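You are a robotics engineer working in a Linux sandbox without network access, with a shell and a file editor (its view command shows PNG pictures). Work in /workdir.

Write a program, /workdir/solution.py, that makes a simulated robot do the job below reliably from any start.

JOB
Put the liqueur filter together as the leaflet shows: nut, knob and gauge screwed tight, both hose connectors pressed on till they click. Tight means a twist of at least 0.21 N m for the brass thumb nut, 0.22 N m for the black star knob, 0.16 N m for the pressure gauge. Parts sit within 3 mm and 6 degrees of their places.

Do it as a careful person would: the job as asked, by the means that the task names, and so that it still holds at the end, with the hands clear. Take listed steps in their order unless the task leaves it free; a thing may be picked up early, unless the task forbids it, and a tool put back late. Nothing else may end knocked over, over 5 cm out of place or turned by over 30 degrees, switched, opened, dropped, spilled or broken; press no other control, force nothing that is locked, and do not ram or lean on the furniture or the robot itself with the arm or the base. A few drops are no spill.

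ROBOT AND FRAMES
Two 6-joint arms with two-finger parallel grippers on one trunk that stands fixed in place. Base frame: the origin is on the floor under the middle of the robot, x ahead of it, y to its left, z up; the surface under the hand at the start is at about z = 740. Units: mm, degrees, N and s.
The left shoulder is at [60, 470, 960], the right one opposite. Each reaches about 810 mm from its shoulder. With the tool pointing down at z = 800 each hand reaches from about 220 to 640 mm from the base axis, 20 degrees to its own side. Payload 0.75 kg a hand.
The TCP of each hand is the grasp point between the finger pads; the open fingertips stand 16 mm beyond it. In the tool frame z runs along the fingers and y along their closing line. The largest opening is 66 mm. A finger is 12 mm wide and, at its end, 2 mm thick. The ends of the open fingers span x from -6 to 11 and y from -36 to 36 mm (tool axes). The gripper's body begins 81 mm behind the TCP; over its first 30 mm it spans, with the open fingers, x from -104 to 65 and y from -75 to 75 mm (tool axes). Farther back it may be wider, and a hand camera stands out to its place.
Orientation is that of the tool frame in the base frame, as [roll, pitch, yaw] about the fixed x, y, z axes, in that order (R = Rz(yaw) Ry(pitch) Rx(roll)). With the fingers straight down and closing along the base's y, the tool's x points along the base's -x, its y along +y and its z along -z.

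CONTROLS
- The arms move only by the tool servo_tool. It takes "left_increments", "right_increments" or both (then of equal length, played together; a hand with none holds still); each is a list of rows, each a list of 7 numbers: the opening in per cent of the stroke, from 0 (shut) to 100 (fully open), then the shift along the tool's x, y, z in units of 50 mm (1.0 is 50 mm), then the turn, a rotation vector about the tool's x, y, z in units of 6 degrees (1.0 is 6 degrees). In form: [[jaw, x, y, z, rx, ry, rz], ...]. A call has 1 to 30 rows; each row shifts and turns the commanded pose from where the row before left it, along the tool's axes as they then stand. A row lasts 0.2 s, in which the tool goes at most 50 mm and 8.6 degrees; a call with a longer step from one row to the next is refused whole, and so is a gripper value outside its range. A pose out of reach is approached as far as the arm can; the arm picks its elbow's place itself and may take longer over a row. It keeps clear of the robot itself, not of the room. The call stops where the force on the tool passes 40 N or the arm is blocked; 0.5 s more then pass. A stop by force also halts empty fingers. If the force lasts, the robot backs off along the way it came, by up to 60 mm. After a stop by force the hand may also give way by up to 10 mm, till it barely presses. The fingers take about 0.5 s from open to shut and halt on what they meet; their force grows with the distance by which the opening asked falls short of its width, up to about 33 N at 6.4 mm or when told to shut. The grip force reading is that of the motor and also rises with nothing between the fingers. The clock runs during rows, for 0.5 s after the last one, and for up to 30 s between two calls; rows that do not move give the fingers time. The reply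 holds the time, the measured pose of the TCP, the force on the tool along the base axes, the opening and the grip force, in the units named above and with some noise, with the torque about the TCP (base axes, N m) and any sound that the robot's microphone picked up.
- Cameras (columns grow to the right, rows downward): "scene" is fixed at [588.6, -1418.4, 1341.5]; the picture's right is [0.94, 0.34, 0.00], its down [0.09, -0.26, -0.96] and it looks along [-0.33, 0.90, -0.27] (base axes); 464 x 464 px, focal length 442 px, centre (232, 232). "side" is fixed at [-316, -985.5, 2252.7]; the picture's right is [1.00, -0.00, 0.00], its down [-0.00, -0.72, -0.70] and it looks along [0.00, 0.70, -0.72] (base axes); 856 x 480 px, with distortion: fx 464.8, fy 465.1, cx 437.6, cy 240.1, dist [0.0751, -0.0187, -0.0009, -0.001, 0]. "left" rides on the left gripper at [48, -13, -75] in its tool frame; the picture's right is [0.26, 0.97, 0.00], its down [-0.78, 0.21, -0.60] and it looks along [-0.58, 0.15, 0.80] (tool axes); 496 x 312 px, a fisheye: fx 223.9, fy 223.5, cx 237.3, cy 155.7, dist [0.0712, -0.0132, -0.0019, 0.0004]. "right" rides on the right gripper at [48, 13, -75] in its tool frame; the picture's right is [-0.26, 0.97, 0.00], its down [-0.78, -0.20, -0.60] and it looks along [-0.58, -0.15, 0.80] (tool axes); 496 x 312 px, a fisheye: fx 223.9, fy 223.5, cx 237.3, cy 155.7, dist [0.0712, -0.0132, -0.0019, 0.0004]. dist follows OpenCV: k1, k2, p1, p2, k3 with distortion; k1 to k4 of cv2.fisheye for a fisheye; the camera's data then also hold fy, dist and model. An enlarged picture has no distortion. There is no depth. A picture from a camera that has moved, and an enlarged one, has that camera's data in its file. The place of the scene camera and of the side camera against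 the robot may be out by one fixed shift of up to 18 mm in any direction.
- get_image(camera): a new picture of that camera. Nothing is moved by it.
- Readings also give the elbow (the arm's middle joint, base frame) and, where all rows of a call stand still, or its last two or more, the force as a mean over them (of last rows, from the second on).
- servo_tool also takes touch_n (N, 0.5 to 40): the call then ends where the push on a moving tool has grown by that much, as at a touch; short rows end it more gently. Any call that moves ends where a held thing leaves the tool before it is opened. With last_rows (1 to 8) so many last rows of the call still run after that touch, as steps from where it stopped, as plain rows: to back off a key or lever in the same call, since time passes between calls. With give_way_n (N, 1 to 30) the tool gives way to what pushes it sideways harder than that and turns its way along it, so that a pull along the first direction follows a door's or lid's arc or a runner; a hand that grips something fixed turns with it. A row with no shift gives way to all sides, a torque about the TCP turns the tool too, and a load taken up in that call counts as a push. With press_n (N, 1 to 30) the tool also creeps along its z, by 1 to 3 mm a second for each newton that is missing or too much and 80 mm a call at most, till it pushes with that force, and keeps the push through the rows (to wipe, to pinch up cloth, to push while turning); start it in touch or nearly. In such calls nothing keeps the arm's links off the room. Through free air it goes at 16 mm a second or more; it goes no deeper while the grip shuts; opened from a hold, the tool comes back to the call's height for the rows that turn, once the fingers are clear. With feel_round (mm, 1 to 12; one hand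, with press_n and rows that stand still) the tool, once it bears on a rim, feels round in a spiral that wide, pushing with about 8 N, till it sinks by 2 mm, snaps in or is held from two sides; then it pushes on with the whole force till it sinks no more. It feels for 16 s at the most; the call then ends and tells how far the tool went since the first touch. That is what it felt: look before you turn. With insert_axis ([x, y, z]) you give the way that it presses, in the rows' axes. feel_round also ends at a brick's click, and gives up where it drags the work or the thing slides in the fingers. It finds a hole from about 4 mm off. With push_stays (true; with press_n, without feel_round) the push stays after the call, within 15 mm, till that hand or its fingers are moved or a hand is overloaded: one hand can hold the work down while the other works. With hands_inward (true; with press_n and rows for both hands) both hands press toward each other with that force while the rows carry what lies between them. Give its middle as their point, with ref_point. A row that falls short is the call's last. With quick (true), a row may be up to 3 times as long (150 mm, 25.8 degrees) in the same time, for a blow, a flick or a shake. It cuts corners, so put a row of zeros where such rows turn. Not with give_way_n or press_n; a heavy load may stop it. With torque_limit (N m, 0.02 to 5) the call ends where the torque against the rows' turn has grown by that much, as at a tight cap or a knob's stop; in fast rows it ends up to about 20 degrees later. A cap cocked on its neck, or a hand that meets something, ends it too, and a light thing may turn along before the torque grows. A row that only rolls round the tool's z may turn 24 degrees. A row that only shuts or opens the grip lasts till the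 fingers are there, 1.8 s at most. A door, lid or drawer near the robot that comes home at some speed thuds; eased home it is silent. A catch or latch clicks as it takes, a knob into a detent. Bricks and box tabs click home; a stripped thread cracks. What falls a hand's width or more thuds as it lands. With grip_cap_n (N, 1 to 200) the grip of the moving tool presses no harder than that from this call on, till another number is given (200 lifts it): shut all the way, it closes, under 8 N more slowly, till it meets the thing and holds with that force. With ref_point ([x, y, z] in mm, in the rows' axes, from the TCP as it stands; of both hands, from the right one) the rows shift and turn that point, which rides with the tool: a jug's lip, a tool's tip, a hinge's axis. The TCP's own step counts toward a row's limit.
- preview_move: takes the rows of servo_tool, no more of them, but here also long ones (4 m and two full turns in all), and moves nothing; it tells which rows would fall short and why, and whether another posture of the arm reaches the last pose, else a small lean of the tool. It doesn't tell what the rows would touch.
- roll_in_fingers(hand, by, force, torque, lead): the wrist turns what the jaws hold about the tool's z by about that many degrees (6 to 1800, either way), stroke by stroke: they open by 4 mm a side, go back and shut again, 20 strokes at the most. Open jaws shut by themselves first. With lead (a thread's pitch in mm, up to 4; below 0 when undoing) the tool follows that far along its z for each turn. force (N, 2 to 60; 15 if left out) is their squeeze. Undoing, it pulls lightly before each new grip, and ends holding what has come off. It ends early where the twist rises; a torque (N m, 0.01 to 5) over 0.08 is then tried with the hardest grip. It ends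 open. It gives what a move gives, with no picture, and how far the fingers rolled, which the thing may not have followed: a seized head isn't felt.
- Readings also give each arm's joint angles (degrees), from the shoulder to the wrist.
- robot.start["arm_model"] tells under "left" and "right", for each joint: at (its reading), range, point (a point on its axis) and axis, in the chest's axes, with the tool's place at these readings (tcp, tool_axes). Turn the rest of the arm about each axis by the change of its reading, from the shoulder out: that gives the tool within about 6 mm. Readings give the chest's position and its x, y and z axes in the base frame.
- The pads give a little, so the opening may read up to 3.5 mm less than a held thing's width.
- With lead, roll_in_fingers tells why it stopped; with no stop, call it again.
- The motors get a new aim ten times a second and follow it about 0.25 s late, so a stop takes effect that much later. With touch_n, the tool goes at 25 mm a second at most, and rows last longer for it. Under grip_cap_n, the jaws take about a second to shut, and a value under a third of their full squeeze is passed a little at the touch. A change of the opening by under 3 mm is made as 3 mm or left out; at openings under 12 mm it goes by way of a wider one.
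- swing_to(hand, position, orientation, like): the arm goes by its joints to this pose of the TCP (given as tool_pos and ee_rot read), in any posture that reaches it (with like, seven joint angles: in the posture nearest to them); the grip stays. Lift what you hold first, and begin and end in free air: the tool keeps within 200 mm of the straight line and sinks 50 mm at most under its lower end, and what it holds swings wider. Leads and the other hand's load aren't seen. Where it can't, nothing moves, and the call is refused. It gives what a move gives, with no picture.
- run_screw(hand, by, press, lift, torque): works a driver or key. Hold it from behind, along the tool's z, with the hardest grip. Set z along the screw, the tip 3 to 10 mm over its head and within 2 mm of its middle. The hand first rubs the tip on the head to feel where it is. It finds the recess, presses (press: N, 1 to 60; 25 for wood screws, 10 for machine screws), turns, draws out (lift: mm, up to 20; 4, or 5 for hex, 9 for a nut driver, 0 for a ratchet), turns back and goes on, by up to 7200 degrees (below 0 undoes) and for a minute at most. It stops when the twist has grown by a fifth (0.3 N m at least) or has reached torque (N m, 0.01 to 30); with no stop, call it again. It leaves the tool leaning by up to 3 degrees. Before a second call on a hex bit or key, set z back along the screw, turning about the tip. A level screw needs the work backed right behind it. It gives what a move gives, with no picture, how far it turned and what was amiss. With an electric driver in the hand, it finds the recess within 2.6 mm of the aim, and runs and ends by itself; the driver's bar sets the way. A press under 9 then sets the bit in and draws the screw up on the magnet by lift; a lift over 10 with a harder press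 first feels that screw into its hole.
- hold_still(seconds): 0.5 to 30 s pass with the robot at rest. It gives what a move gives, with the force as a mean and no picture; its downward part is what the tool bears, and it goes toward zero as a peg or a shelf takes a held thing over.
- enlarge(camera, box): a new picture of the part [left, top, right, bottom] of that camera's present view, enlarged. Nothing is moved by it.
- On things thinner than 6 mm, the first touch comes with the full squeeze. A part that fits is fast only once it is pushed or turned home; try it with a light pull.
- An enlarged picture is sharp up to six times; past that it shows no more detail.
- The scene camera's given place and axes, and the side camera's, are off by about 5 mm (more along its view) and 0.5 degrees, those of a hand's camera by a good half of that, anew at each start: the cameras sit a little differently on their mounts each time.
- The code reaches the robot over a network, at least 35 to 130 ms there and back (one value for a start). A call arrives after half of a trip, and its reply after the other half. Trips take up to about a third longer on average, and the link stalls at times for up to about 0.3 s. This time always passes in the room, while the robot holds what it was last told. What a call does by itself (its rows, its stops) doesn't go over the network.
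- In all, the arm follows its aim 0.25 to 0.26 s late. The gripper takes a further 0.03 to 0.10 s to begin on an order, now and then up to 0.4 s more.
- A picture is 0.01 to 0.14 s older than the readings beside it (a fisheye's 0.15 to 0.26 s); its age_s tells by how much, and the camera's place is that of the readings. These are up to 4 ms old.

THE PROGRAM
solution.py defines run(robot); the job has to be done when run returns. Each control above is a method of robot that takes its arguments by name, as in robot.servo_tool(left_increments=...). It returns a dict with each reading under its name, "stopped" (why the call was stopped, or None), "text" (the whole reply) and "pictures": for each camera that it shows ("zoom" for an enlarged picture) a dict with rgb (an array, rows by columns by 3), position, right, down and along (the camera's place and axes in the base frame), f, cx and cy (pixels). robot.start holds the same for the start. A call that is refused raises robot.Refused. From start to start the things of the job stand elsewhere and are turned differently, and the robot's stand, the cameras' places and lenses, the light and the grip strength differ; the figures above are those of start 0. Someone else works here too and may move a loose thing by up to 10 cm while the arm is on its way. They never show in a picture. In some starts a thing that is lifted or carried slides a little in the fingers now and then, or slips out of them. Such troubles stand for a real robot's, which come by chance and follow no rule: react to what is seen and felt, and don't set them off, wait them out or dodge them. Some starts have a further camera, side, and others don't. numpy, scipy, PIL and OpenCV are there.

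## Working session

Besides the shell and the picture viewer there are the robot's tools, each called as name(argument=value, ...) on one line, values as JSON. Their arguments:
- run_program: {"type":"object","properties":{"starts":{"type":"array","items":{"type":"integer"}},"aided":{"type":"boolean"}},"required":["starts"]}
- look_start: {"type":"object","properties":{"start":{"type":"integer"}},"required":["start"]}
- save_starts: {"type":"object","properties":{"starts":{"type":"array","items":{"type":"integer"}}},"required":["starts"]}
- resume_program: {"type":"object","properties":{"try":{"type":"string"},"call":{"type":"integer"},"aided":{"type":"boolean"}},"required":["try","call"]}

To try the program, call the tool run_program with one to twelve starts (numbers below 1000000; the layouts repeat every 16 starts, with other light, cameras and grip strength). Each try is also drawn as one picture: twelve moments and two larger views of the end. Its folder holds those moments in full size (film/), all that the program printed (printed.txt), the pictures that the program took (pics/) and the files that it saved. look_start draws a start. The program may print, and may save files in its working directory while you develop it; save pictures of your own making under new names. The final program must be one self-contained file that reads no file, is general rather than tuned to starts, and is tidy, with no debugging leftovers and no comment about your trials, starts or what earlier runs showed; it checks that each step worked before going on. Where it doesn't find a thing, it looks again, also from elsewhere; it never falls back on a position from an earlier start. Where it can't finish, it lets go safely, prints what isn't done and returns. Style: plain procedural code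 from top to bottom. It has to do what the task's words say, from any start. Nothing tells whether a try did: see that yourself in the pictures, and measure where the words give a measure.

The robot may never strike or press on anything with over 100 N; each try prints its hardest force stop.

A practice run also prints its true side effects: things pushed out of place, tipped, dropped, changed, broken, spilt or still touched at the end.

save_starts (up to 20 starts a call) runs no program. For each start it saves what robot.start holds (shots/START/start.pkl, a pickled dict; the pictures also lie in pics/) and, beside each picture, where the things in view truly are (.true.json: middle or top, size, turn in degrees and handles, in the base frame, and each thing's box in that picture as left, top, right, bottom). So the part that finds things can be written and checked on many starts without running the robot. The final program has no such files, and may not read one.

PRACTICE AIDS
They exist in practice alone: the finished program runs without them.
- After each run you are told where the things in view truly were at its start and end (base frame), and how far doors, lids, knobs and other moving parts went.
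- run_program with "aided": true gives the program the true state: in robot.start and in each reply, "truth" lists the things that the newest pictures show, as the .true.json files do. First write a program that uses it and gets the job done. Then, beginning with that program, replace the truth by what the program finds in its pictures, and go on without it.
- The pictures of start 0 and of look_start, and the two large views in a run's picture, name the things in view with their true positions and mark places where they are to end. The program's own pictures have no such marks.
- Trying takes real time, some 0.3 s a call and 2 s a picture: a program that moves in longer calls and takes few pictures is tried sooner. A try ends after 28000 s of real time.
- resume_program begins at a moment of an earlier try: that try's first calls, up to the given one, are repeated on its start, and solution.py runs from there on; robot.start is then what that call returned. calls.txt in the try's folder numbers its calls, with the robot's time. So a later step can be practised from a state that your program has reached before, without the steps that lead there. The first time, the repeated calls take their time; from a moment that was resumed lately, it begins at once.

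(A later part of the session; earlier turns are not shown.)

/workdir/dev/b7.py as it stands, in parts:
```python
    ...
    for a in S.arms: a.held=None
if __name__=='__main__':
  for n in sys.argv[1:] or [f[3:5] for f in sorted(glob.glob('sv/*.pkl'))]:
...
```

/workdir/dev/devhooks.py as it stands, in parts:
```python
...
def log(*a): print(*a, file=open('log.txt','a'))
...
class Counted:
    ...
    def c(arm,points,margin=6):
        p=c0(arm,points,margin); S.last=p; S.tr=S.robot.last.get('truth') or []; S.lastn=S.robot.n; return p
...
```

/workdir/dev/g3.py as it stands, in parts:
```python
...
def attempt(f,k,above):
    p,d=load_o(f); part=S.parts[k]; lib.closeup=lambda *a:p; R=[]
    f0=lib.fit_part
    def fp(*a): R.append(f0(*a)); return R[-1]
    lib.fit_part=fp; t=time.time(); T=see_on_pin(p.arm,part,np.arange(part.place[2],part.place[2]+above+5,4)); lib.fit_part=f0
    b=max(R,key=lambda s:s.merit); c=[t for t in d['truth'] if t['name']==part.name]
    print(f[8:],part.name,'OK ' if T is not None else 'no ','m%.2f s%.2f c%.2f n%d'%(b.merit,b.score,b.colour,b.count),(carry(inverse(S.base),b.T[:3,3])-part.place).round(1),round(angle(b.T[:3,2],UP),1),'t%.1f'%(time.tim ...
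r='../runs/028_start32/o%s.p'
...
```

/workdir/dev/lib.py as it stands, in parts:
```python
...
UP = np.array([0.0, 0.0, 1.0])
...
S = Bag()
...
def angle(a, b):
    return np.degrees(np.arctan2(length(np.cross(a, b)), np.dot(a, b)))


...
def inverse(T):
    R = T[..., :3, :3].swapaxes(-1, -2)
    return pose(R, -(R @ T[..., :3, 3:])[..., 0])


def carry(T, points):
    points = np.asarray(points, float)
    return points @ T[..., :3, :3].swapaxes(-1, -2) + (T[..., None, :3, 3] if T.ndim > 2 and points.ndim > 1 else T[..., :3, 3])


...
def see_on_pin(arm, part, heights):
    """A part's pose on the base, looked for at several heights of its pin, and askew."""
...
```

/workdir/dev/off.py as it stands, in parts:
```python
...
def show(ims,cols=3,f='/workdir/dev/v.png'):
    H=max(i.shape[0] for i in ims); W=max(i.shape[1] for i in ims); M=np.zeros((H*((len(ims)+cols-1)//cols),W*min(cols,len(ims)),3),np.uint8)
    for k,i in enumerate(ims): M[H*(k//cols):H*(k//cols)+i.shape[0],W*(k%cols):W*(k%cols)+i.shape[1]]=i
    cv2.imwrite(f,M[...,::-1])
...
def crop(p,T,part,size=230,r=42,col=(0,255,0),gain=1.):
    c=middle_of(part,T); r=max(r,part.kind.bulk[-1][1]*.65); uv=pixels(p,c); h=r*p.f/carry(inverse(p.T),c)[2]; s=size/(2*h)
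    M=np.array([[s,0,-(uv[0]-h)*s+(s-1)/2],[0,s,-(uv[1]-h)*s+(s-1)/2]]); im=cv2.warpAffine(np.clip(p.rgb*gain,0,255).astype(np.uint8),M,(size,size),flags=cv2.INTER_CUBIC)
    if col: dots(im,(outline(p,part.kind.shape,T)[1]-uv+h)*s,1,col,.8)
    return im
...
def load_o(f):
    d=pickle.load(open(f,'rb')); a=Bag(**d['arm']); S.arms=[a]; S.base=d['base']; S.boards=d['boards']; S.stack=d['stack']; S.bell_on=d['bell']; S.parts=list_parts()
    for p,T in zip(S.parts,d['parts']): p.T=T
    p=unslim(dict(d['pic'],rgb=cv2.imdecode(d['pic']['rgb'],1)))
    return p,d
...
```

View /workdir/dev/v.png

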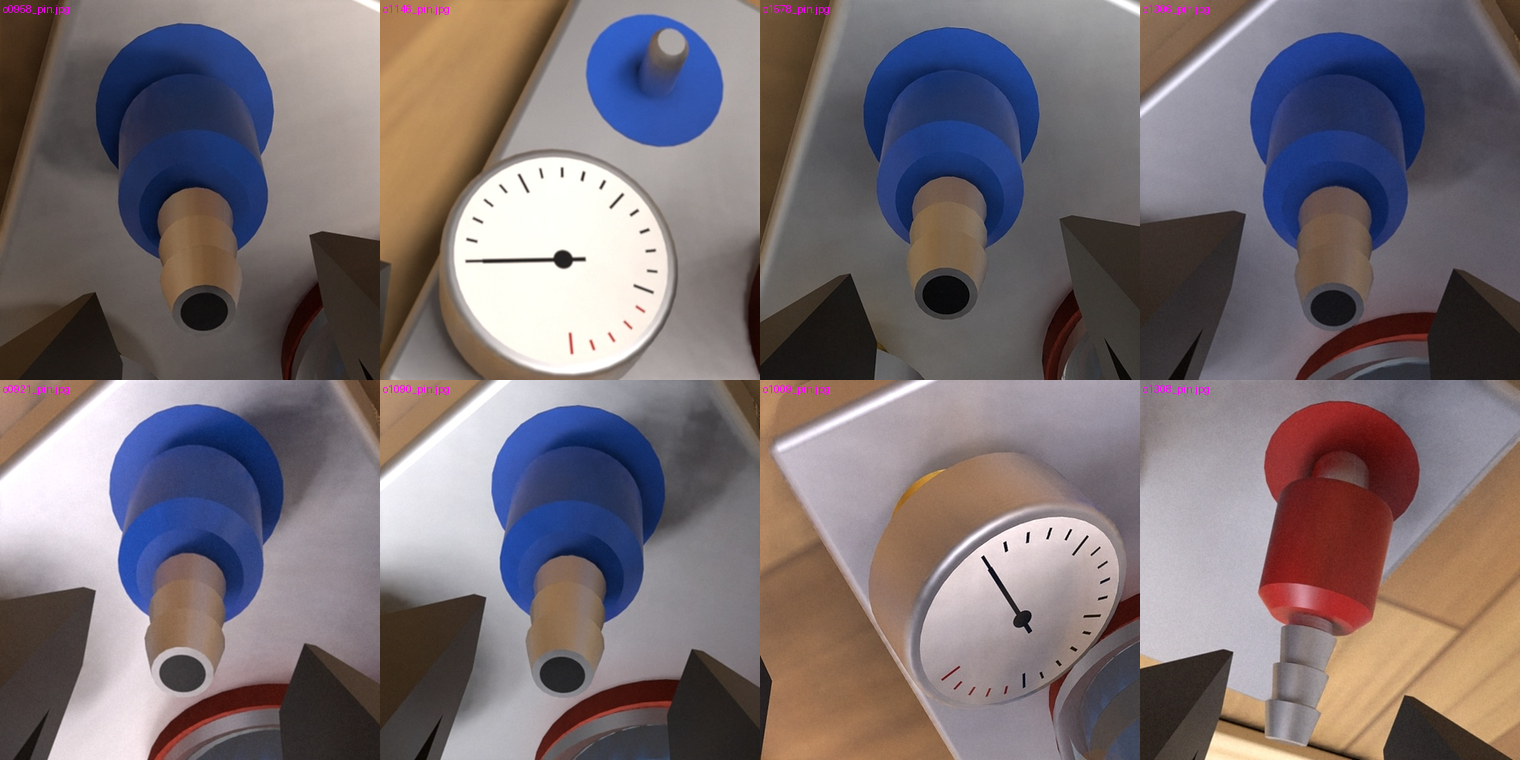

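```bash
cd /workdir/dev && cat > g4.py <<'E'
from off import *
import glob,time
def attempt(f,k,above=4):
    p,d=load_o(f); part=S.parts[k]; lib.closeup=lambda *a:p; R=[]
    f0=lib.fit_part
    def fp(*a): R.append(f0(*a)); return R[-1]
    lib.fit_part=fp; t=time.time(); T=see_on_pin(p.arm,part,np.arange(part.place[2],part.place[2]+above+5,4)); lib.fit_part=f0
    b=max(R,key=lambda s:s.score); c=[t for t in d['truth'] if t['name']==part.name]
    print(f[-25:],part.name,'OK ' if T is not None else 'no ','m%.2f s%.2f c%.2f n%d'%(b.merit,b.score,b.colour,b.count),(carry(inverse(S.base),b.T[:3,3])-part.place).round(1),round(angle(b.T[:3,2],UP),1),c and (c[0]['centre'][2]-740-part.kind.bulk[-1][1]/2-part.place[2],c[0]['tilt']),np.array([r.score for r in R]).round(1))
    return crop(p,b.T,part,380,30)
if __name__=='__main__':
    L=[l.strip().replace('.jpg','.p') for l in open('/tmp/l')]
    show([attempt(f,k) for f,k in zip(L,(13,11,13,13,13,13,11,12))],4)
E
python3 g4.py
```

```text
s/029_start50/o0958_pin.p blue hose connector no  m0.00 s0.61 c-0.04 n119 [ 0.4 -0.5  8.6] 0.3 (np.float64(7.5), 1) [0.2 0.6 0.6 0.2 0.2 0.5 0.6 0.3 0.1 0.2 0.2]
s/029_start51/o1146_pin.p pressure gauge no  m0.09 s0.13 c0.80 n131 [-0.6  1.   0.1] 2.0 (np.float64(0.0), 0) [0.1 0.1 0.1 0.1 0.1 0.1 0.1 0.1 0.1 0.1 0.1]
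s/029_start52/o1578_pin.p blue hose connector no  m0.00 s0.68 c-0.01 n117 [ 0.  -0.5  5. ] 2.8 (np.float64(5.5), 3) [0.7 0.7 0.3 0.7 0.7 0.6 0.3 0.2 0.2 0.3 0.6]
s/029_start58/o1306_pin.p blue hose connector no  m0.00 s0.65 c-0.02 n118 [0.2 0.3 5.1] 1.9 (np.float64(4.5), 2) [0.2 0.7 0.4 0.2 0.1 0.3 0.6 0.6 0.3 0.2 0.3]
s/029_start61/o0921_pin.p blue hose connector no  m0.10 s0.68 c0.02 n118 [-0.2  0.2  4.4] 1.2 (np.float64(4.5), 1) [0.7 0.7 0.3 0.2 0.2 0.3 0.7 0.7 0.6 0.4 0.2]
s/029_start62/o1090_pin.p blue hose connector no  m0.00 s0.67 c-0.01 n118 [0.1 0.3 4.8] 1.0 (np.float64(5.5), 1) [0.7 0.7 0.4 0.3 0.3 0.7 0.7 0.4 0.3 0.2 0.2]
s/029_start59/o1009_pin.p pressure gauge no  m0.06 s0.11 c0.51 n131 [-0.1 -1.2  3. ] 3.7 (np.float64(5.0), 22) [0.1 0.1 0.1 0.1 0.1 0.1 0.1 0.1 0.1 0.1 0.1]
s/029_start59/o1308_pin.p red hose connector no  m0.21 s0.33 c0.40 n127 [-0.9  2.   2.4] 3.3 (np.float64(6.5), 24) [0.2 0.3 0.3 0.2 0.3 0.3 0.2 0.1 0.1 0.1 0.2]
```

```bash
cd /workdir && for s in 49 50 51 52 53 54 56 57 58 59 61 62; do echo "== $s"; sed -n '/DONE 10/,/DONE 11/p' runs/029_start$s/log.txt | grep -E "PLAN|PUT|TRUE|TURN|TROUBLE|TIGHT|DONE" | sed 's/np.float64//g; s/pressure gauge//; s/array//; s/err\[[^]]*\]//; s/, 819.0//' | cut -c1-100 | uniq | head -13 | tr '\n' '|' | sed 's/|TIGHT/ T/g' | tr '|' '\n' | grep -v "^DONE 10"; done
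```

```text
== 49
PLAN  right lean -90.0 z23.0 open 60 cost 13.4 stop (([300.,  -4., 760.]), array([0.9, 0.5, 0. ]))
PLAN  left lean 45.0 z23.0 open 60 cost 4.9 stop None
PUT True 29.9 drop 2
TRUE  [65.6 31.3 31. ] tilt 0 yaw 44.0 base [426.0, -144.0] 33.0
TURN right 8 564.0 615.0 T False 16 0.07 T True 55 0.07
TRUE  [65.3 32.7 26. ] tilt 0 yaw -1.0 base [426.0, -144.0] 33.0
DONE 11  1455
== 50
PLAN  right lean 20.0 z23.0 open 60 cost 1.2 stop None
PUT True 29.0 drop 2
TRUE  [65.9 32.  31. ] tilt 0 yaw 62.0 base [404.0, 88.0] -77.0
TURN right 24 489.0 549.0 T True 23 0.07 T True 64 0.07
TRUE  [66.9 31.8 26. ] tilt 0 yaw 47.0 base [404.0, 88.0] -77.0
DONE 11  1311
== 51
PLAN  right lean 15.0 z23.0 open 60 cost 11.2 stop (([386.,  64., 740.]), array([0., 0., 1.]))
PLAN  left lean 30.0 z23.0 open 60 cost 2.6 stop None
PUT True 28.7 drop 2
TRUE  [65.6 32.1 31. ] tilt 0 yaw 174.0 base [467.0, -61.0] 10.0
TURN left -45 435.0 477.0 T False 4 0.14 T True 47 0.14
TROUBLE it doesn't sit in its place fit_in
TURN left 34 609.0 654.0 T True 50 0.08
TRUE  [65.7 32.1 26. ] tilt 0 yaw 179.0 base [463.0, -55.0] 14.0
DONE 11  1994
== 52
PLAN  right lean 10.0 z23.0 open 60 cost 0.4 stop None
PUT True 28.9 drop 2
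TRUE  [66.4 32.  31. ] tilt 0 yaw 74.0 base [451.0, -35.0] -100.0
TURN right 8 516.0 615.0 T True 60 0.07 T True 75 0.07
TRUE  [66.4 32.  26. ] tilt 0 yaw 76.0 base [451.0, -35.0] -100.0
DONE 11  2525
== 53
PLAN  right lean 10.0 z23.0 open 60 cost 0.4 stop None
TROUBLE it slipped out of the fingers send<glide<rise
PLAN  right lean 10.0 z23.0 open 60 cost 0.4 stop None
PUT True 30.7 drop 2
TRUE  [66.1 32.7 31. ] tilt 0 yaw -80.0 base [400.0, -147.0] -137.0
TURN right 8 516.0 615.0 T True 22 0.05 T True 75 0.05
TRUE  [66.1 31.3 26. ] tilt 0 yaw -76.0 base [400.0, -148.0] -137.0
DONE 11  1381
== 54
PLAN  right lean 45.0 z23.0 open 60 cost 7.2 stop None
PUT True 29.5 drop 2
TRUE  [65.6 31.9 31. ] tilt 0 yaw 133.0 base [399.0, -15.0] 1.0
TURN left 34 594.0 654.0
TROUBLE it isn't between the fingers screw<fit_in
TROUBLE no way was found to take it and bring it to its place plan_carry<take<deliver
== 56
PLAN  right lean 10.0 z23.0 open 60 cost 0.5 stop None
PUT True 29.8 drop 2
TRUE  [65.9 31.5 31. ] tilt 0 yaw 125.0 base [401.0, -86.0] 124.0
TURN left 8 516.0 615.0 T False 99 0.08 T False 75 0.08 T True 77 0.08 T False 74 0.08 T True 46 0.07 T True 74 0.07
TRUE  [66.7 31.  26. ] tilt 0 yaw 126.0 base [402.0, -86.0] 124.0
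DONE 11  1486
== 57
PLAN  right lean 10.0 z23.0 open 60 cost 0.6 stop None
PUT True 29.5 drop 2
TRUE  [66.4 32.5 31. ] tilt 0 yaw -55.0 base [418.0, 73.0] -93.0
TURN right 16 501.0 573.0 T True 70 0.07 T True 75 0.07
TRUE  [66.4 32.5 26. ] tilt 0 yaw -67.0 base [418.0, 73.0] -93.0
DONE 11  1228
== 58
PLAN  right lean 20.0 z23.0 open 60 cost 1.1 stop None
PUT True 28.7 drop 2
TRUE  [66.4 32.2 31. ] tilt 0 yaw -31.0 base [472.0, 83.0] 179.0
TURN left 8 516.0 615.0 T True 101 0.06 T True 75 0.06
TRUE  [65.4 32.1 26. ] tilt 0 yaw -25.0 base [471.0, 83.0] 179.0
DONE 11  1590
== 59
PLAN  right lean 10.0 z23.0 open 60 cost 0.5 stop None
PUT True 27.9 drop 2
TRUE  [63.1 27.9 31. ] tilt 22 yaw -44.0 base [456.0, -16.0] 173.0
TURN right 8 516.0 615.0
TROUBLE it isn't on its pin reach_round<screw<fit_in
PLAN  right lean 55.0 z23.0 open 60 cost 6.7 stop None
PLAN  right lean 30.0 z23.0 open 60 cost 1.6 stop None
PUT True 28.6 drop 2
TRUE  [66.  32.1 31. ] tilt 0 yaw -56.0 base [455.0, -16.0] 174.0
TURN right 8 516.0 615.0 T True 31 0.08 T True 74 0.08
== 61
PLAN  right lean 10.0 z23.0 open 60 cost 0.5 stop None
PUT True 28.0 drop 2
TRUE  [66.2 33.1 31. ] tilt 0 yaw -99.0 base [376.0, 6.0] 155.0
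TURN left 8 516.0 615.0 T True 71 0.05 T True 75 0.05
TRUE  [65.3 32.7 26. ] tilt 0 yaw -151.0 base [375.0, 6.0] 155.0
DONE 11  1259
== 62
PLAN  right lean 10.0 z23.0 open 60 cost 0.5 stop None
PUT True 28.1 drop 2
TRUE  [66.5 33.6 31. ] tilt 0 yaw 75.0 base [421.0, 36.0] 168.0
TURN left 8 516.0 615.0 T True 26 0.07 T True 75 0.07
TRUE  [65.7 32.4 26. ] tilt 0 yaw 82.0 base [420.0, 36.0] 168.0
DONE 11  1584
```

```bash
cd /workdir && python3 - <<'E'
import re
for s in (49,50,51,52,53,54,56,57,58,59,61,62):
    print('==',s); cur=''; out=[]
    for l in open(f'runs/029_start{s}/log.txt'):
        if l.startswith('TURN'): cur=l.strip(); out=[]
        m=re.match(r'TWIST (\S+) q6 (\S+) hand (\S+) .*yaw (\S+) z (\S+) base (\S+)',l)
        if m: out.append((float(m[1]),float(m[2]),float(m[3]),float(m[4])-float(m[6]),m[5]))
        if l.startswith('TIGHT') and out:
            if 'True' in l or len(out)>6:
                dy=(out[0][3]-out[-1][3]+180)%360-180; dh=(out[0][2]-out[-1][2]+180)%360-180
                print('  ',cur[5:15],out[0][4],l.split()[1][0],l.split()[3],' '.join('%d'%round(100*o[0]) for o in out[-9:]),'| q6 %.2f'%out[-1][1],'| part %d hand %d'%(dy,dh))
            out=[]
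E
```

```text
== 49
   right 0 20 848 T 0.07 19 26 23 34 32 35 45 48 | q6 0.48 | part 16 hand 16
   right 0 20 848 T 0.07 25 18 9 27 34 41 49 | q6 0.49 | part 0 hand 14
   right 0 20 895 T 0.07 20 21 28 27 31 37 42 43 | q6 0.43 | part 13 hand 17
   right 0 20 895 T 0.07 46 48 | q6 0.48 | part 1 hand 2
   right 8 56 782 T 0.07 34 37 | q6 0.34 | part 2 hand 2
   right 8 56 782 T 0.07 35 38 | q6 0.36 | part 2 hand 1
== 50
   left 0 222 848 T 0.07 16 17 25 26 27 29 33 39 44 | q6 0.44 | part 15 hand 19
   left 0 222 848 T 0.07 34 24 9 13 23 28 40 47 | q6 0.47 | part 1 hand 17
   left 0 222 895 T 0.07 17 17 27 29 30 39 43 | q6 0.43 | part 13 hand 14
   left 0 222 895 T 0.07 40 36 25 35 48 47 | q6 0.47 | part 3 hand 11
   right 24 4 782 T 0.07 19 24 24 28 28 27 35 33 | q6 0.19 | part 13 hand 12
   right 24 4 782 T 0.07 35 48 | q6 0.25 | part 2 hand 2
== 51
   right 8 29 848 T 0.08 23 22 25 28 29 30 32 38 38 | q6 0.36 | part 15 hand 15
   right 8 29 848 T 0.08 29 38 38 | q6 0.35 | part 2 hand 3
   right 8 31 895 T 0.09 25 25 31 34 32 39 41 45 | q6 0.42 | part 10 hand 10
   right 8 31 895 T 0.09 46 48 | q6 0.47 | part 1 hand 1
   left -45 4 782 T 0.14 31 28 32 33 23 14 10 40 72 | q6 0.26 | part 10 hand 19
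   left -45 4 782 T 0.14 41 27 73 76 | q6 0.35 | part 0 hand 6
   left 34 60 782 T 0.08 57 55 | q6 0.21 | part 0 hand 1
   left 34 60 782 T 0.08 53 49 | q6 0.29 | part 0 hand 1
== 52
   right 8 41 848 F 0.09 17 19 18 9 31 26 27 30 33 | q6 0.27 | part 12 hand 24
   right 8 41 848 T 0.09 12 23 33 36 39 43 | q6 0.41 | part 4 hand 8
   right 8 41 848 T 0.09 20 11 19 32 42 51 | q6 0.49 | part 3 hand 10
   right 8 43 895 T 0.09 26 29 30 31 35 41 39 45 46 | q6 0.40 | part 17 hand 17
   right 8 43 895 T 0.09 48 48 | q6 0.45 | part 1 hand 2
   right 8 51 782 T 0.07 22 27 28 29 30 28 32 32 | q6 0.25 | part 9 hand 9
   right 8 51 782 T 0.07 32 36 | q6 0.27 | part 2 hand 1
== 53
   right 0 36 848 T 0.07 6 18 21 32 34 32 30 38 41 | q6 0.41 | part 15 hand 26
   right 0 36 848 T 0.07 38 44 | q6 0.44 | part 1 hand 2
   right 0 36 895 T 0.08 26 30 38 43 50 | q6 0.50 | part 9 hand 9
   right 0 36 895 T 0.08 51 50 | q6 0.50 | part 1 hand 2
   right 8 51 782 T 0.05 29 31 | q6 0.27 | part 1 hand 1
   right 8 51 782 T 0.05 34 37 | q6 0.30 | part 1 hand 1
== 54
   right 0 24 848 T 0.07 20 23 22 25 28 32 33 37 37 | q6 0.37 | part 16 hand 19
   right 0 24 848 T 0.07 30 42 47 | q6 0.47 | part 3 hand 5
   right 8 29 899 F 0.08 7 9 6 8 11 3 10 8 6 | q6 0.07 | part 27 hand 27
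   right 8 29 899 F 0.08 11 9 7 8 12 5 13 8 10 | q6 0.10 | part 35 hand 36
   right 8 29 895 T 0.08 37 40 39 | q6 0.44 | part 0 hand 0
   right 8 29 895 T 0.08 39 46 | q6 0.39 | part 1 hand 1
== 56
   right 0 11 848 T 0.08 21 18 24 25 29 32 33 42 43 | q6 0.43 | part 16 hand 19
   right 0 11 848 T 0.08 35 30 27 19 17 20 39 44 | q6 0.44 | part 1 hand 17
   right 0 11 895 T 0.08 25 30 27 36 46 45 | q6 0.45 | part 13 hand 12
   right 0 11 895 T 0.08 51 60 | q6 0.60 | part 3 hand 2
   left 8 516 787 F 0.08 9 7 5 8 6 6 5 8 4 | q6 0.10 | part 23 hand 22
   left 8 516 786 F 0.08 12 6 9 9 10 10 9 10 7 | q6 0.12 | part 28 hand 27
   left 8 516 783 T 0.08 27 63 64 | q6 0.66 | part 0 hand 0
   left 8 516 783 F 0.08 14 8 7 5 2 9 10 7 7 | q6 0.11 | part 35 hand 35
   left 8 516 782 T 0.07 27 27 30 30 29 32 36 | q6 0.33 | part 6 hand 6
   left 8 516 782 T 0.07 35 35 | q6 0.32 | part 2 hand 1
== 57
   left 0 237 848 T 0.06 29 26 32 35 34 44 49 | q6 0.49 | part 14 hand 14
   left 0 237 848 T 0.06 27 38 49 | q6 0.49 | part 0 hand 4
   left 0 237 895 T 0.07 40 46 | q6 0.46 | part 2 hand 2
   left 0 237 895 T 0.07 50 56 | q6 0.56 | part 2 hand 2
   right 16 5 782 T 0.07 29 28 29 32 28 35 34 | q6 0.20 | part 5 hand 6
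   right 16 5 782 T 0.07 35 38 | q6 0.25 | part 3 hand 2
== 58
   left 0 333 848 T 0.06 7 17 21 25 33 37 35 46 48 | q6 0.48 | part 13 hand 29
   left 0 333 848 T 0.06 31 28 18 7 13 19 30 39 46 | q6 0.46 | part 0 hand 19
   left 8 381 901 F 0.09 1 4 6 5 7 5 4 3 5 | q6 0.12 | part 28 hand 32
   left 8 381 900 F 0.09 6 5 3 6 3 5 6 4 6 | q6 0.00 | part 41 hand 42
   left 8 378 896 F 0.1 31 30 36 33 30 26 34 27 29 | q6 0.34 | part 21 hand 23
   left 8 378 896 T 0.1 40 31 26 19 35 29 38 43 42 | q6 0.46 | part 26 hand 31
   left 8 378 896 T 0.1 36 33 33 37 33 38 39 41 42 | q6 0.45 | part 26 hand 26
   left 8 378 896 F 0.08 29 11 26 32 38 35 33 28 31 | q6 0.33 | part 13 hand 15
   left 8 378 896 F 0.08 28 31 36 36 34 29 39 32 33 | q6 0.26 | part 14 hand 24
   left 8 378 896 T 0.08 36 35 33 40 38 44 43 | q6 0.46 | part 10 hand 11
   left 8 378 896 T 0.08 30 33 36 39 41 39 | q6 0.32 | part 6 hand 8
   left 8 516 782 T 0.06 24 24 27 27 27 29 28 30 33 | q6 0.39 | part 11 hand 11
   left 8 516 782 T 0.06 38 38 | q6 0.32 | part 1 hand 1
== 59
   right 8 53 848 T 0.09 26 25 25 27 18 28 37 36 37 | q6 0.40 | part 9 hand 11
   right 8 53 848 T 0.09 31 34 39 39 | q6 0.39 | part 4 hand 5
   right 16 5 895 T 0.12 31 35 41 37 39 44 41 44 52 | q6 0.45 | part 15 hand 16
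   right 16 5 895 T 0.12 35 38 31 23 20 25 42 46 55 | q6 0.51 | part 1 hand 14
   right 8 51 782 T 0.08 23 19 26 29 27 27 30 31 35 | q6 0.27 | part 10 hand 11
   right 8 51 782 T 0.08 31 32 | q6 0.27 | part 1 hand 2
== 61
   left 0 342 848 T 0.07 21 24 29 29 33 30 35 42 42 | q6 0.42 | part 23 hand 27
   left 0 342 848 T 0.07 30 24 28 20 5 22 33 42 48 | q6 0.48 | part 1 hand 19
   left 0 342 895 T 0.07 27 35 38 45 | q6 0.45 | part 7 hand 7
   left 0 342 895 T 0.07 33 24 39 44 | q6 0.44 | part 2 hand 7
   left 8 516 782 T 0.05 20 16 17 24 24 26 27 29 29 | q6 0.28 | part 11 hand 10
   left 8 516 782 T 0.05 27 35 33 | q6 0.31 | part 2 hand 2
== 62
   left 0 330 848 T 0.08 23 28 29 29 31 34 35 37 42 | q6 0.42 | part 18 hand 22
   left 0 330 848 T 0.08 16 9 22 30 38 45 | q6 0.45 | part 1 hand 12
   left 8 396 895 T 0.09 30 33 33 35 34 37 38 36 38 | q6 0.33 | part 11 hand 16
   left 8 396 895 T 0.09 43 46 | q6 0.42 | part 2 hand 1
   left 8 516 782 T 0.07 20 23 21 23 27 28 29 30 34 | q6 0.26 | part 10 hand 9
   left 8 516 782 T 0.07 36 37 | q6 0.42 | part 2 hand 1
```

```bash
cd /workdir && wc -l dev/src/*.py && ls
```

```text
  225 dev/src/s1_core.py
  128 dev/src/s2_motion.py
  223 dev/src/s3_vision.py
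  201 dev/src/s4_base.py
   74 dev/src/s5_parts.py
  304 dev/src/s6_plan.py
  285 dev/src/s7_find.py
  218 dev/src/s8_carry.py
  369 dev/src/s9_fit.py
 2027 total
__pycache__
dev
pics
runs
shots
solution.py
start0
```

```bash
cd /workdir && cat dev/src/s9_fit.py
```

```text
# ---------------------------------------------------------------- putting a part in its place

def height(arm, site):
    """How high the held part is over the base's underside."""
    return carry(inverse(site.base), (tool(arm) @ arm.G)[:3, 3])[2]


def thread_on(arm, site, top, mouth=0.0):
    """Gets the held part's hole over a pin, which it meets at that height: by feel, if it doesn't slip on at once."""
    if height(arm, site) > top + 16:
        glide(arm, site.at(top + 12), 12, free=False)
    line_up(arm, site.at(top + 4), mouth)
    if creep(arm, (top - 10 - height(arm, site)) * UP, 1.3, touch_n=7):
        creep(arm, -7 * UP, 1.3)
    if height(arm, site) > top - 3.5:
        feel_for_hole(arm)
    return height(arm, site) < top - 2.5


def slide_down(arm, site, to):
    """Lowers the held part along its pin to a height, or till it bears on something. Tells how far short it stays."""
    lower(arm, site.at(to), 9)
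    return height(arm, site) - to


def slide_past(arm, site, top, to):
    """Lowers the held part to a height, past an edge that may hold it up."""
    return slide_down(arm, site, to) < 15 or thread_on(arm, site, top) and slide_down(arm, site, to) < 15


def put_on(arm, site):
    """Brings the held part down on its pin. Tells whether it went on."""
    kind, seat = arm.held.kind, arm.held.place[2]
    if kind is RING:
        glide(arm, site.at(seat + site.drop + 14), 15)
        line_up(arm, site.at(seat + site.drop + 4))
        creep(arm, (seat + site.drop - 5 - height(arm, site)) * UP, 1.0, touch_n=7)
        return True
    if kind in (DISC, NUT):
        line_up(arm, site.at(ROD_TOP + 5), within=1.2)
        return (slide_past(arm, site, ROD_TOP, SHOULDER + 12) and thread_on(arm, site, SHOULDER)
                and slide_down(arm, site, seat + site.drop) < 12)
    if kind is BELL:
        slide_down(arm, site, BOSS + 95)
        line_up(arm, site.at(BOSS + 88), within=1.0)
        return (slide_past(arm, site, BOSS + 70, ROD_TOP - 84) and thread_on(arm, site, ROD_TOP - 96, 96)
                and slide_down(arm, site, seat - 2) < 7)
    return thread_on(arm, site, ROD_TOP if kind is KNOB else PLATE + 12)


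def note_fitted(part, z=None):
    """Keeps track of what is on the base: a part at that height of its pin, or off it."""
    part.fitted, part.at = z is not None, np.array([*part.place[:2], z or 0.0])
    S.stack = 10.0 * sum(known.fitted and known.kind is DISC for known in S.parts)
    S.bell_on = any(known.fitted and known.kind is BELL for known in S.parts)
    move_base(S.base)


def set_on(grip):
    """Puts the held part on its pin and lets go. Tells whether that could be done with this grip."""
    arm, part = grip.arm, grip.arm.held
    for _ in range(3):
        site = hover(arm, grip)
        if site is None:
            return False
        went_on, z = put_on(arm, site), height(arm, site)
        if went_on:
            note_fitted(part, z if part.kind in (NUT, KNOB, GAUGE, PLUG) else part.place[2])
            let_go(arm, max(40, part.hover - z))
            return True
        rise(arm, part.hover - z, 12)
    return False


def deliver(part):
    """Brings a part from the table to its pin, by way of another grip if need be."""
    for _ in range(5):
        plan = take(part)
        if plan.stop is None and set_on(plan.grip):
            return
        part.shunned += [(plan.grip.arm.name, plan.grip.lean)] * (plan.stop is None)
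        put_down(plan.grip.arm, plan.stop)
    raise Trouble("it would not go on")


def see_on_pin(arm, part, heights):
    """A part's pose on the base, looked for at several heights of its pin, and askew."""
    starts = [S.base @ upright([*part.place[:2], z]) for z in heights]
    askew = pose(about_y(6), [4, 0, 3]) if part.kind is RING else pose(about_y(2.5), [1, 0, 2])
    starts += [starts[0] @ pose(about_z(way), 0) @ askew for way in range(0, 360, 45)]
    pic = closeup(arm, np.vstack([body(part, T) for T in starts]), 10)
    seen = max((fit_part([pic], part, T, (3, 2, 1.5, 1, 0.7), (3, 3, 8, 1.5, 1.5, 3)) for T in starts), key=lambda seen: seen.merit)
    return seen.T if seen.merit > 0.08 and seen.score > 0.36 else None


def sightings_of(part, above=0.0):
    """A part's pose against its place, as seen from one side after another."""
    arm, seat, cameras = S.busy, part.place[2], []
    marks = body(part, S.base @ upright(part.place))
    for k in range(3):
        if k or length(tool(arm)[:3, 3] - marks.mean(0)) > 170 or clear_view(arm, tool(arm), marks, photo(arm)) < 0.7:
            arm = look_down_on(marks, 120, S.arms, cameras) or arm
        cameras.append((tool(arm) @ eye(arm))[:3, 3])
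        sight_base(arm)
        T = see_on_pin(arm, part, np.arange(seat, seat + above + 5, 4))
        if T is not None:
            yield inverse(S.base @ upright(part.place)) @ T


def sits_right(part, above=0.0):
    """Looks whether a part sits in its place, or on its pin at most that far above it."""
    return any(length(off[:2, 3]) < 3 and -4 < off[2, 3] < 3.5 + above and angle(off[:3, 2], UP) < 5 + above / 2
               for off in sightings_of(part, above))


def nudge(ring, side):
    """Pushes the ring against the boss from one side, with the shut fingers."""
    room, tips = surroundings(ring), np.array([[x, y, 16] for x in (-3.5, 7.5) for y in (-2.5, 2.5)])
    corners = pose(pointing(np.repeat(HEADINGS, 7), np.tile([-50, -35, -20, 0, 20, 35, 50], len(HEADINGS))), 0)
    reach = carry(corners, tips)
    middle = reach.mean(1)
    poses = shifted(corners, S.base[:3, 3] - middle + side * (29 - ((reach - middle[:, None]) @ side).min(1))[:, None])
    poses[:, 2, 3] = S.base[2, 3] + ring.place[2] + 3 - reach[..., 2].min(1)
    best = cheapest([Bag(arm=arm, width=2, cost=0) for arm in S.arms], lambda grip: best_way(
        grip, room, poses, lambda poses: [poses] + [shifted(poses, 13 * side + up * UP) for up in (0, 20, 45)], [(0, 3, 0)]))
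    if best is None:
        raise Trouble("no way was found to push it into its seat")
    arm, end = best.grip.arm, best.ways[0].T
    take_turn(arm)
    arm.jaw = 0.0
    travel(arm, shifted(end, 13 * side + 45 * UP))
    glide(arm, shifted(end, 13 * side), 8)
    settle(arm, shifted(end, 13 * side), 1.5, high=1.0, axis=UP)
    glide(arm, end, 2, free=False, touch_n=8)
    glide(arm, shifted(end, 13 * side + 45 * UP), 12)


def seat_ring(ring):
    """Pushes the ring over while it hangs on the boss."""
    for _ in range(4):
        off = next(sightings_of(ring), None)
        if off is None:
            break
        low_side = off[:3, 3] + 25 * off[:3, 2]
        if length(low_side[:2]) < 2.4 and off[2, 3] < 2.5:
            return
        nudge(ring, S.base[:3, :3] @ unit(low_side * [1, 1, 0]))
    raise Trouble("it doesn't go into its seat")


# ---------------------------------------------------------------- screwing and pressing

def way_in(grip, room, poses):
    return best_way(grip, room, poses, lambda poses: [backed(poses, back) for back in (0, 12, 30, LOOK)], ((16, 3, 0), (LET_GO, 2, 2)))


def plan_turning(part):
    """The grip with which a part on its thread is best turned, the run of headings and the way in."""
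    room, T, best = surroundings(part), S.base @ upright(part.place), None
    for lean in (0, 8, -8, 16, -16, 24, -24, 34, -34, 45, -45):
        for arm in S.arms:
            if best is None or best.cost > abs(lean) / 6 + 2 * bool(lean):
                grip = grip_at(arm, *part.kind.regrip, lean, ahead=abs(lean) / 20)
                first, last = turning_arc(arm, room, T, grip.G, grip.width)
                way = last - first > 20 and way_in(grip, room, around(T, grip.G, np.arange(first, last + 1, 3)))
                cost = abs(lean) / 6 + 2 * bool(lean) + 250 / (last - first - 12) if way else np.inf
                if cost < (best.cost if best else np.inf):
                    best = Bag(grip=grip, first=first, last=last, way=way, cost=cost)
    if best is None:
        raise Trouble("no way was found to turn it")
    return best


def reach_round(part, grip, way, z=None):
    """Brings the open fingers round a part on its pin, as if it were at that height. Gives the pose they are set for."""
    arm, seat, before = grip.arm, part.place[2], S.base
    take_turn(arm)
    arm.jaw = way.opening
    travel(arm, backed(way.T, LOOK), rest=3)
    sight_base(arm)
    goal = S.base @ inverse(before) @ way.T
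    if gap(goal, way.T)[0] > 8:
        raise Trouble("the base has moved")
    glide(arm, backed(goal, 25), rest=3)
    T = see_on_pin(arm, part, (seat, seat + 4, seat + 8))
    if T is None:
        raise Trouble("it isn't on its pin")
    held_at = carry(T, grip.z * UP)
    T = pose(S.base[:3, :3], [*held_at[:2], T[2, 3] if z is None else S.base[2, 3] + z])
    goal = nearest_turn(T, grip.G, goal)
    glide(arm, goal, 7)
    return T


def turn(arm, grip, degrees, pace, **options):
    """Turns the hand clockwise, as seen from above, about the axis of the part between its fingers."""
    here, steps = tool(arm), np.linspace(0, degrees, int(abs(degrees) / pace) + 2)[1:]
    if grip.lean == 0:
        return send(arm, [arm.aim @ pose(about_z(step), 0) for step in steps], **options)
    centre = carry(here, grip.G[:3, 3])
    return follow(arm, [joints_for(arm, turned(here, about_z(-step), centre)) for step in steps], rest=0, free=False, **options)


def twist(arm, grip):
    """The clockwise twist on the part between the fingers, with the joints' friction in it."""
    lever, axis = arm.read[:3, :3] @ grip.G[:3, 3], arm.read[:3, :3] @ grip.G[:3, 2]
    return (arm.torque - np.cross(lever, arm.force) / 1000) @ axis


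def tighten(arm, grip, run, need, idle):
    """Turns on in small steps, that far at most. Tells whether the twist, less the idle one, rose well over what is needed."""
    twists = []
    for _ in range(int(min(run, 45) / 2.5)):
        turn(arm, grip, 2.5, 3)
        twists.append(twist(arm, grip) - idle)
        if len(twists) > 1 and min(twists[-2:]) > 1.3 * need + 0.02:
            return True
    return len(twists) > 8 and np.median(twists[-5:]) > 1.15 * need


def screw(part):
    """Turns a part down its thread, stroke by stroke, till it is tight under two separate grips."""
    plan = plan_turning(part)
    grip, arm = plan.grip, plan.grip.arm
    seat = reach_round(part, grip, plan.way, part.place[2])

    def run_left():
        return (bearing((inverse(seat) @ tool(arm) @ grip.G)[:3, 0]) - plan.first + 10) % 360 - 10

    idles, total, snug, firm = [0.08], 0.0, False, 0
    while firm < 2 and total < 3300:
        turn(arm, grip, run_left() - (min(plan.last - plan.first, 70 if snug else 360)), 8 if grip.lean else 22)
        settle(arm, around(seat, grip.G, np.array([plan.first + run_left()]))[0], 1.0)
        set_jaw(arm, 0, 3)
        if not holding(arm, grip):
            raise Trouble("it isn't between the fingers")
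        creep(arm, -3 * UP)
        run = run_left()
        if snug or turn(arm, grip, run, 6 if grip.lean else 12, torque_limit=0.1):
            tight = tighten(arm, grip, run_left() + 4, part.kind.tight, np.median(idles))
            snug, firm = tight or not snug or twist(arm, grip) > np.median(idles) + 0.08, tight * (firm + 1)
        else:
            idles.append(np.clip(twist(arm, grip), 0.04, 0.14))
        total += max(run - run_left(), 20)
        set_jaw(arm, grip.width + LET_GO)
        creep(arm, 3 * UP)
    glide(arm, backed(tool(arm), LOOK))
    if firm < 2:
        raise Trouble("it did not get tight")
    note_fitted(part, part.place[2])


def press_home(part):
    """Takes a connector by its barb and pushes straight down, harder and harder, till it clicks."""
    room = surroundings(part)
    options = [grip_at(arm, *PLUG.regrip, lean) for lean in (0, 10, -10, 20, -20, 30, -30, 45) for arm in S.arms]
    best = cheapest(options, lambda grip: way_in(grip, room, around(part.T, grip.G)))
    if best is None:
        raise Trouble("no way was found to press it on")
    grip, arm = best.grip, best.grip.arm
    T = reach_round(part, grip, best.ways[0])
    settle(arm, nearest_turn(T, grip.G, tool(arm)), 1.0)
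    set_jaw(arm, 0, 4)
    if not holding(arm, grip):
        raise Trouble("it isn't between the fingers")
    clicks = S.clicks
    for push in (6, 10, 14, 18, 22, 25, 28, 31, 33, 34, 34):
        if S.clicks > clicks or bear(arm, push):
            break
    relax(arm)
    set_jaw(arm, grip.width + LET_GO)
    glide(arm, backed(tool(arm), LOOK))
    if S.clicks == part.clicks:
        raise Trouble("it did not click")
    note_fitted(part, part.place[2])


# ---------------------------------------------------------------- the job

def draw_back(arm):
    """Opens an empty hand and leaves by the freer way: upward, or back along the fingers."""
    relax(arm)
    set_jaw(arm, max(arm.width + LET_GO, arm.jaw, 25))
    here, room = tool(arm), surroundings()
    paths = [shifted(here, np.outer((12, 25, 45, 70), way)) for way in (UP, -here[:3, 2])]
    paths = [path[slack(joints_for(arm, path)) > -2] for path in paths]
    paths = [path for path in paths if len(path)]
    if paths:
        glide(arm, max(paths, key=lambda path: clearance(arm, room, path, arm.width, arm.width).min() + len(path))[-1], 15, free=False)


def free_hands():
    """Puts down whatever is held and gets the working hand clear."""
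    arm = S.busy
    if arm and arm.held:
        lift_clear(arm, 20)
        put_down(arm)
    elif arm:
        draw_back(arm)


def take_stock(part):
    """After a trouble: finds out anew where the base is, and whether the part is on its pin."""
    x, y = S.base[:2, 3]
    find_base([(x, y)] + BASE_PLACES)
    if part.fitted or part.T is None and part.near is not None and length(part.near[:2] - carry(S.base, part.place)[:2]) < 45:
        loose = 8.0 * (part.kind in (NUT, KNOB, GAUGE, PLUG))
        note_fitted(part, part.place[2] + loose / 2)
        if not sits_right(part, loose):
            part.T, part.near = None, carry(S.base, part.place)
            note_fitted(part)


def fit_in(part):
    if not part.fitted:
        part.clicks = S.clicks
        deliver(part)
    if part.kind is RING:
        seat_ring(part)
    elif part.kind is PLUG:
        press_home(part)
    elif part.kind in (NUT, KNOB, GAUGE):
        screw(part)
    if not sits_right(part):
        raise Trouble("it doesn't sit in its place")


def persist(step, mend, *things):
    """Tries a step several times over, and sets things straight between the tries."""
    for tries_left in range(5, -1, -1):
        try:
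            if tries_left < 5:
                free_hands()
                mend(*things)
            return step(*things)
        except (Trouble, S.robot.Refused):
            if not tries_left:
                raise


def get_ready():
    find_base(BASE_PLACES)
    calibrate()
    survey(overlook())
    for part in S.parts:
        if part.T is None and part.kind is BELL:
            find_again(part, None)


def stand_clear():
    free_hands()
    for arm in S.arms:
        park(arm)


def run(robot):
    begin(robot)
    to_do = list(S.parts)
    try:
        persist(get_ready, lambda: None)
        while to_do:
            persist(fit_in, take_stock, to_do[0])
            to_do.pop(0)
    except (Trouble, robot.Refused) as trouble:
        print("Not done: %s (%s)." % (", ".join(part.name for part in to_do), trouble))
    try:
        persist(stand_clear, lambda: None)
    except (Trouble, robot.Refused) as trouble:
        print("The hands are not clear (%s)." % trouble)
```

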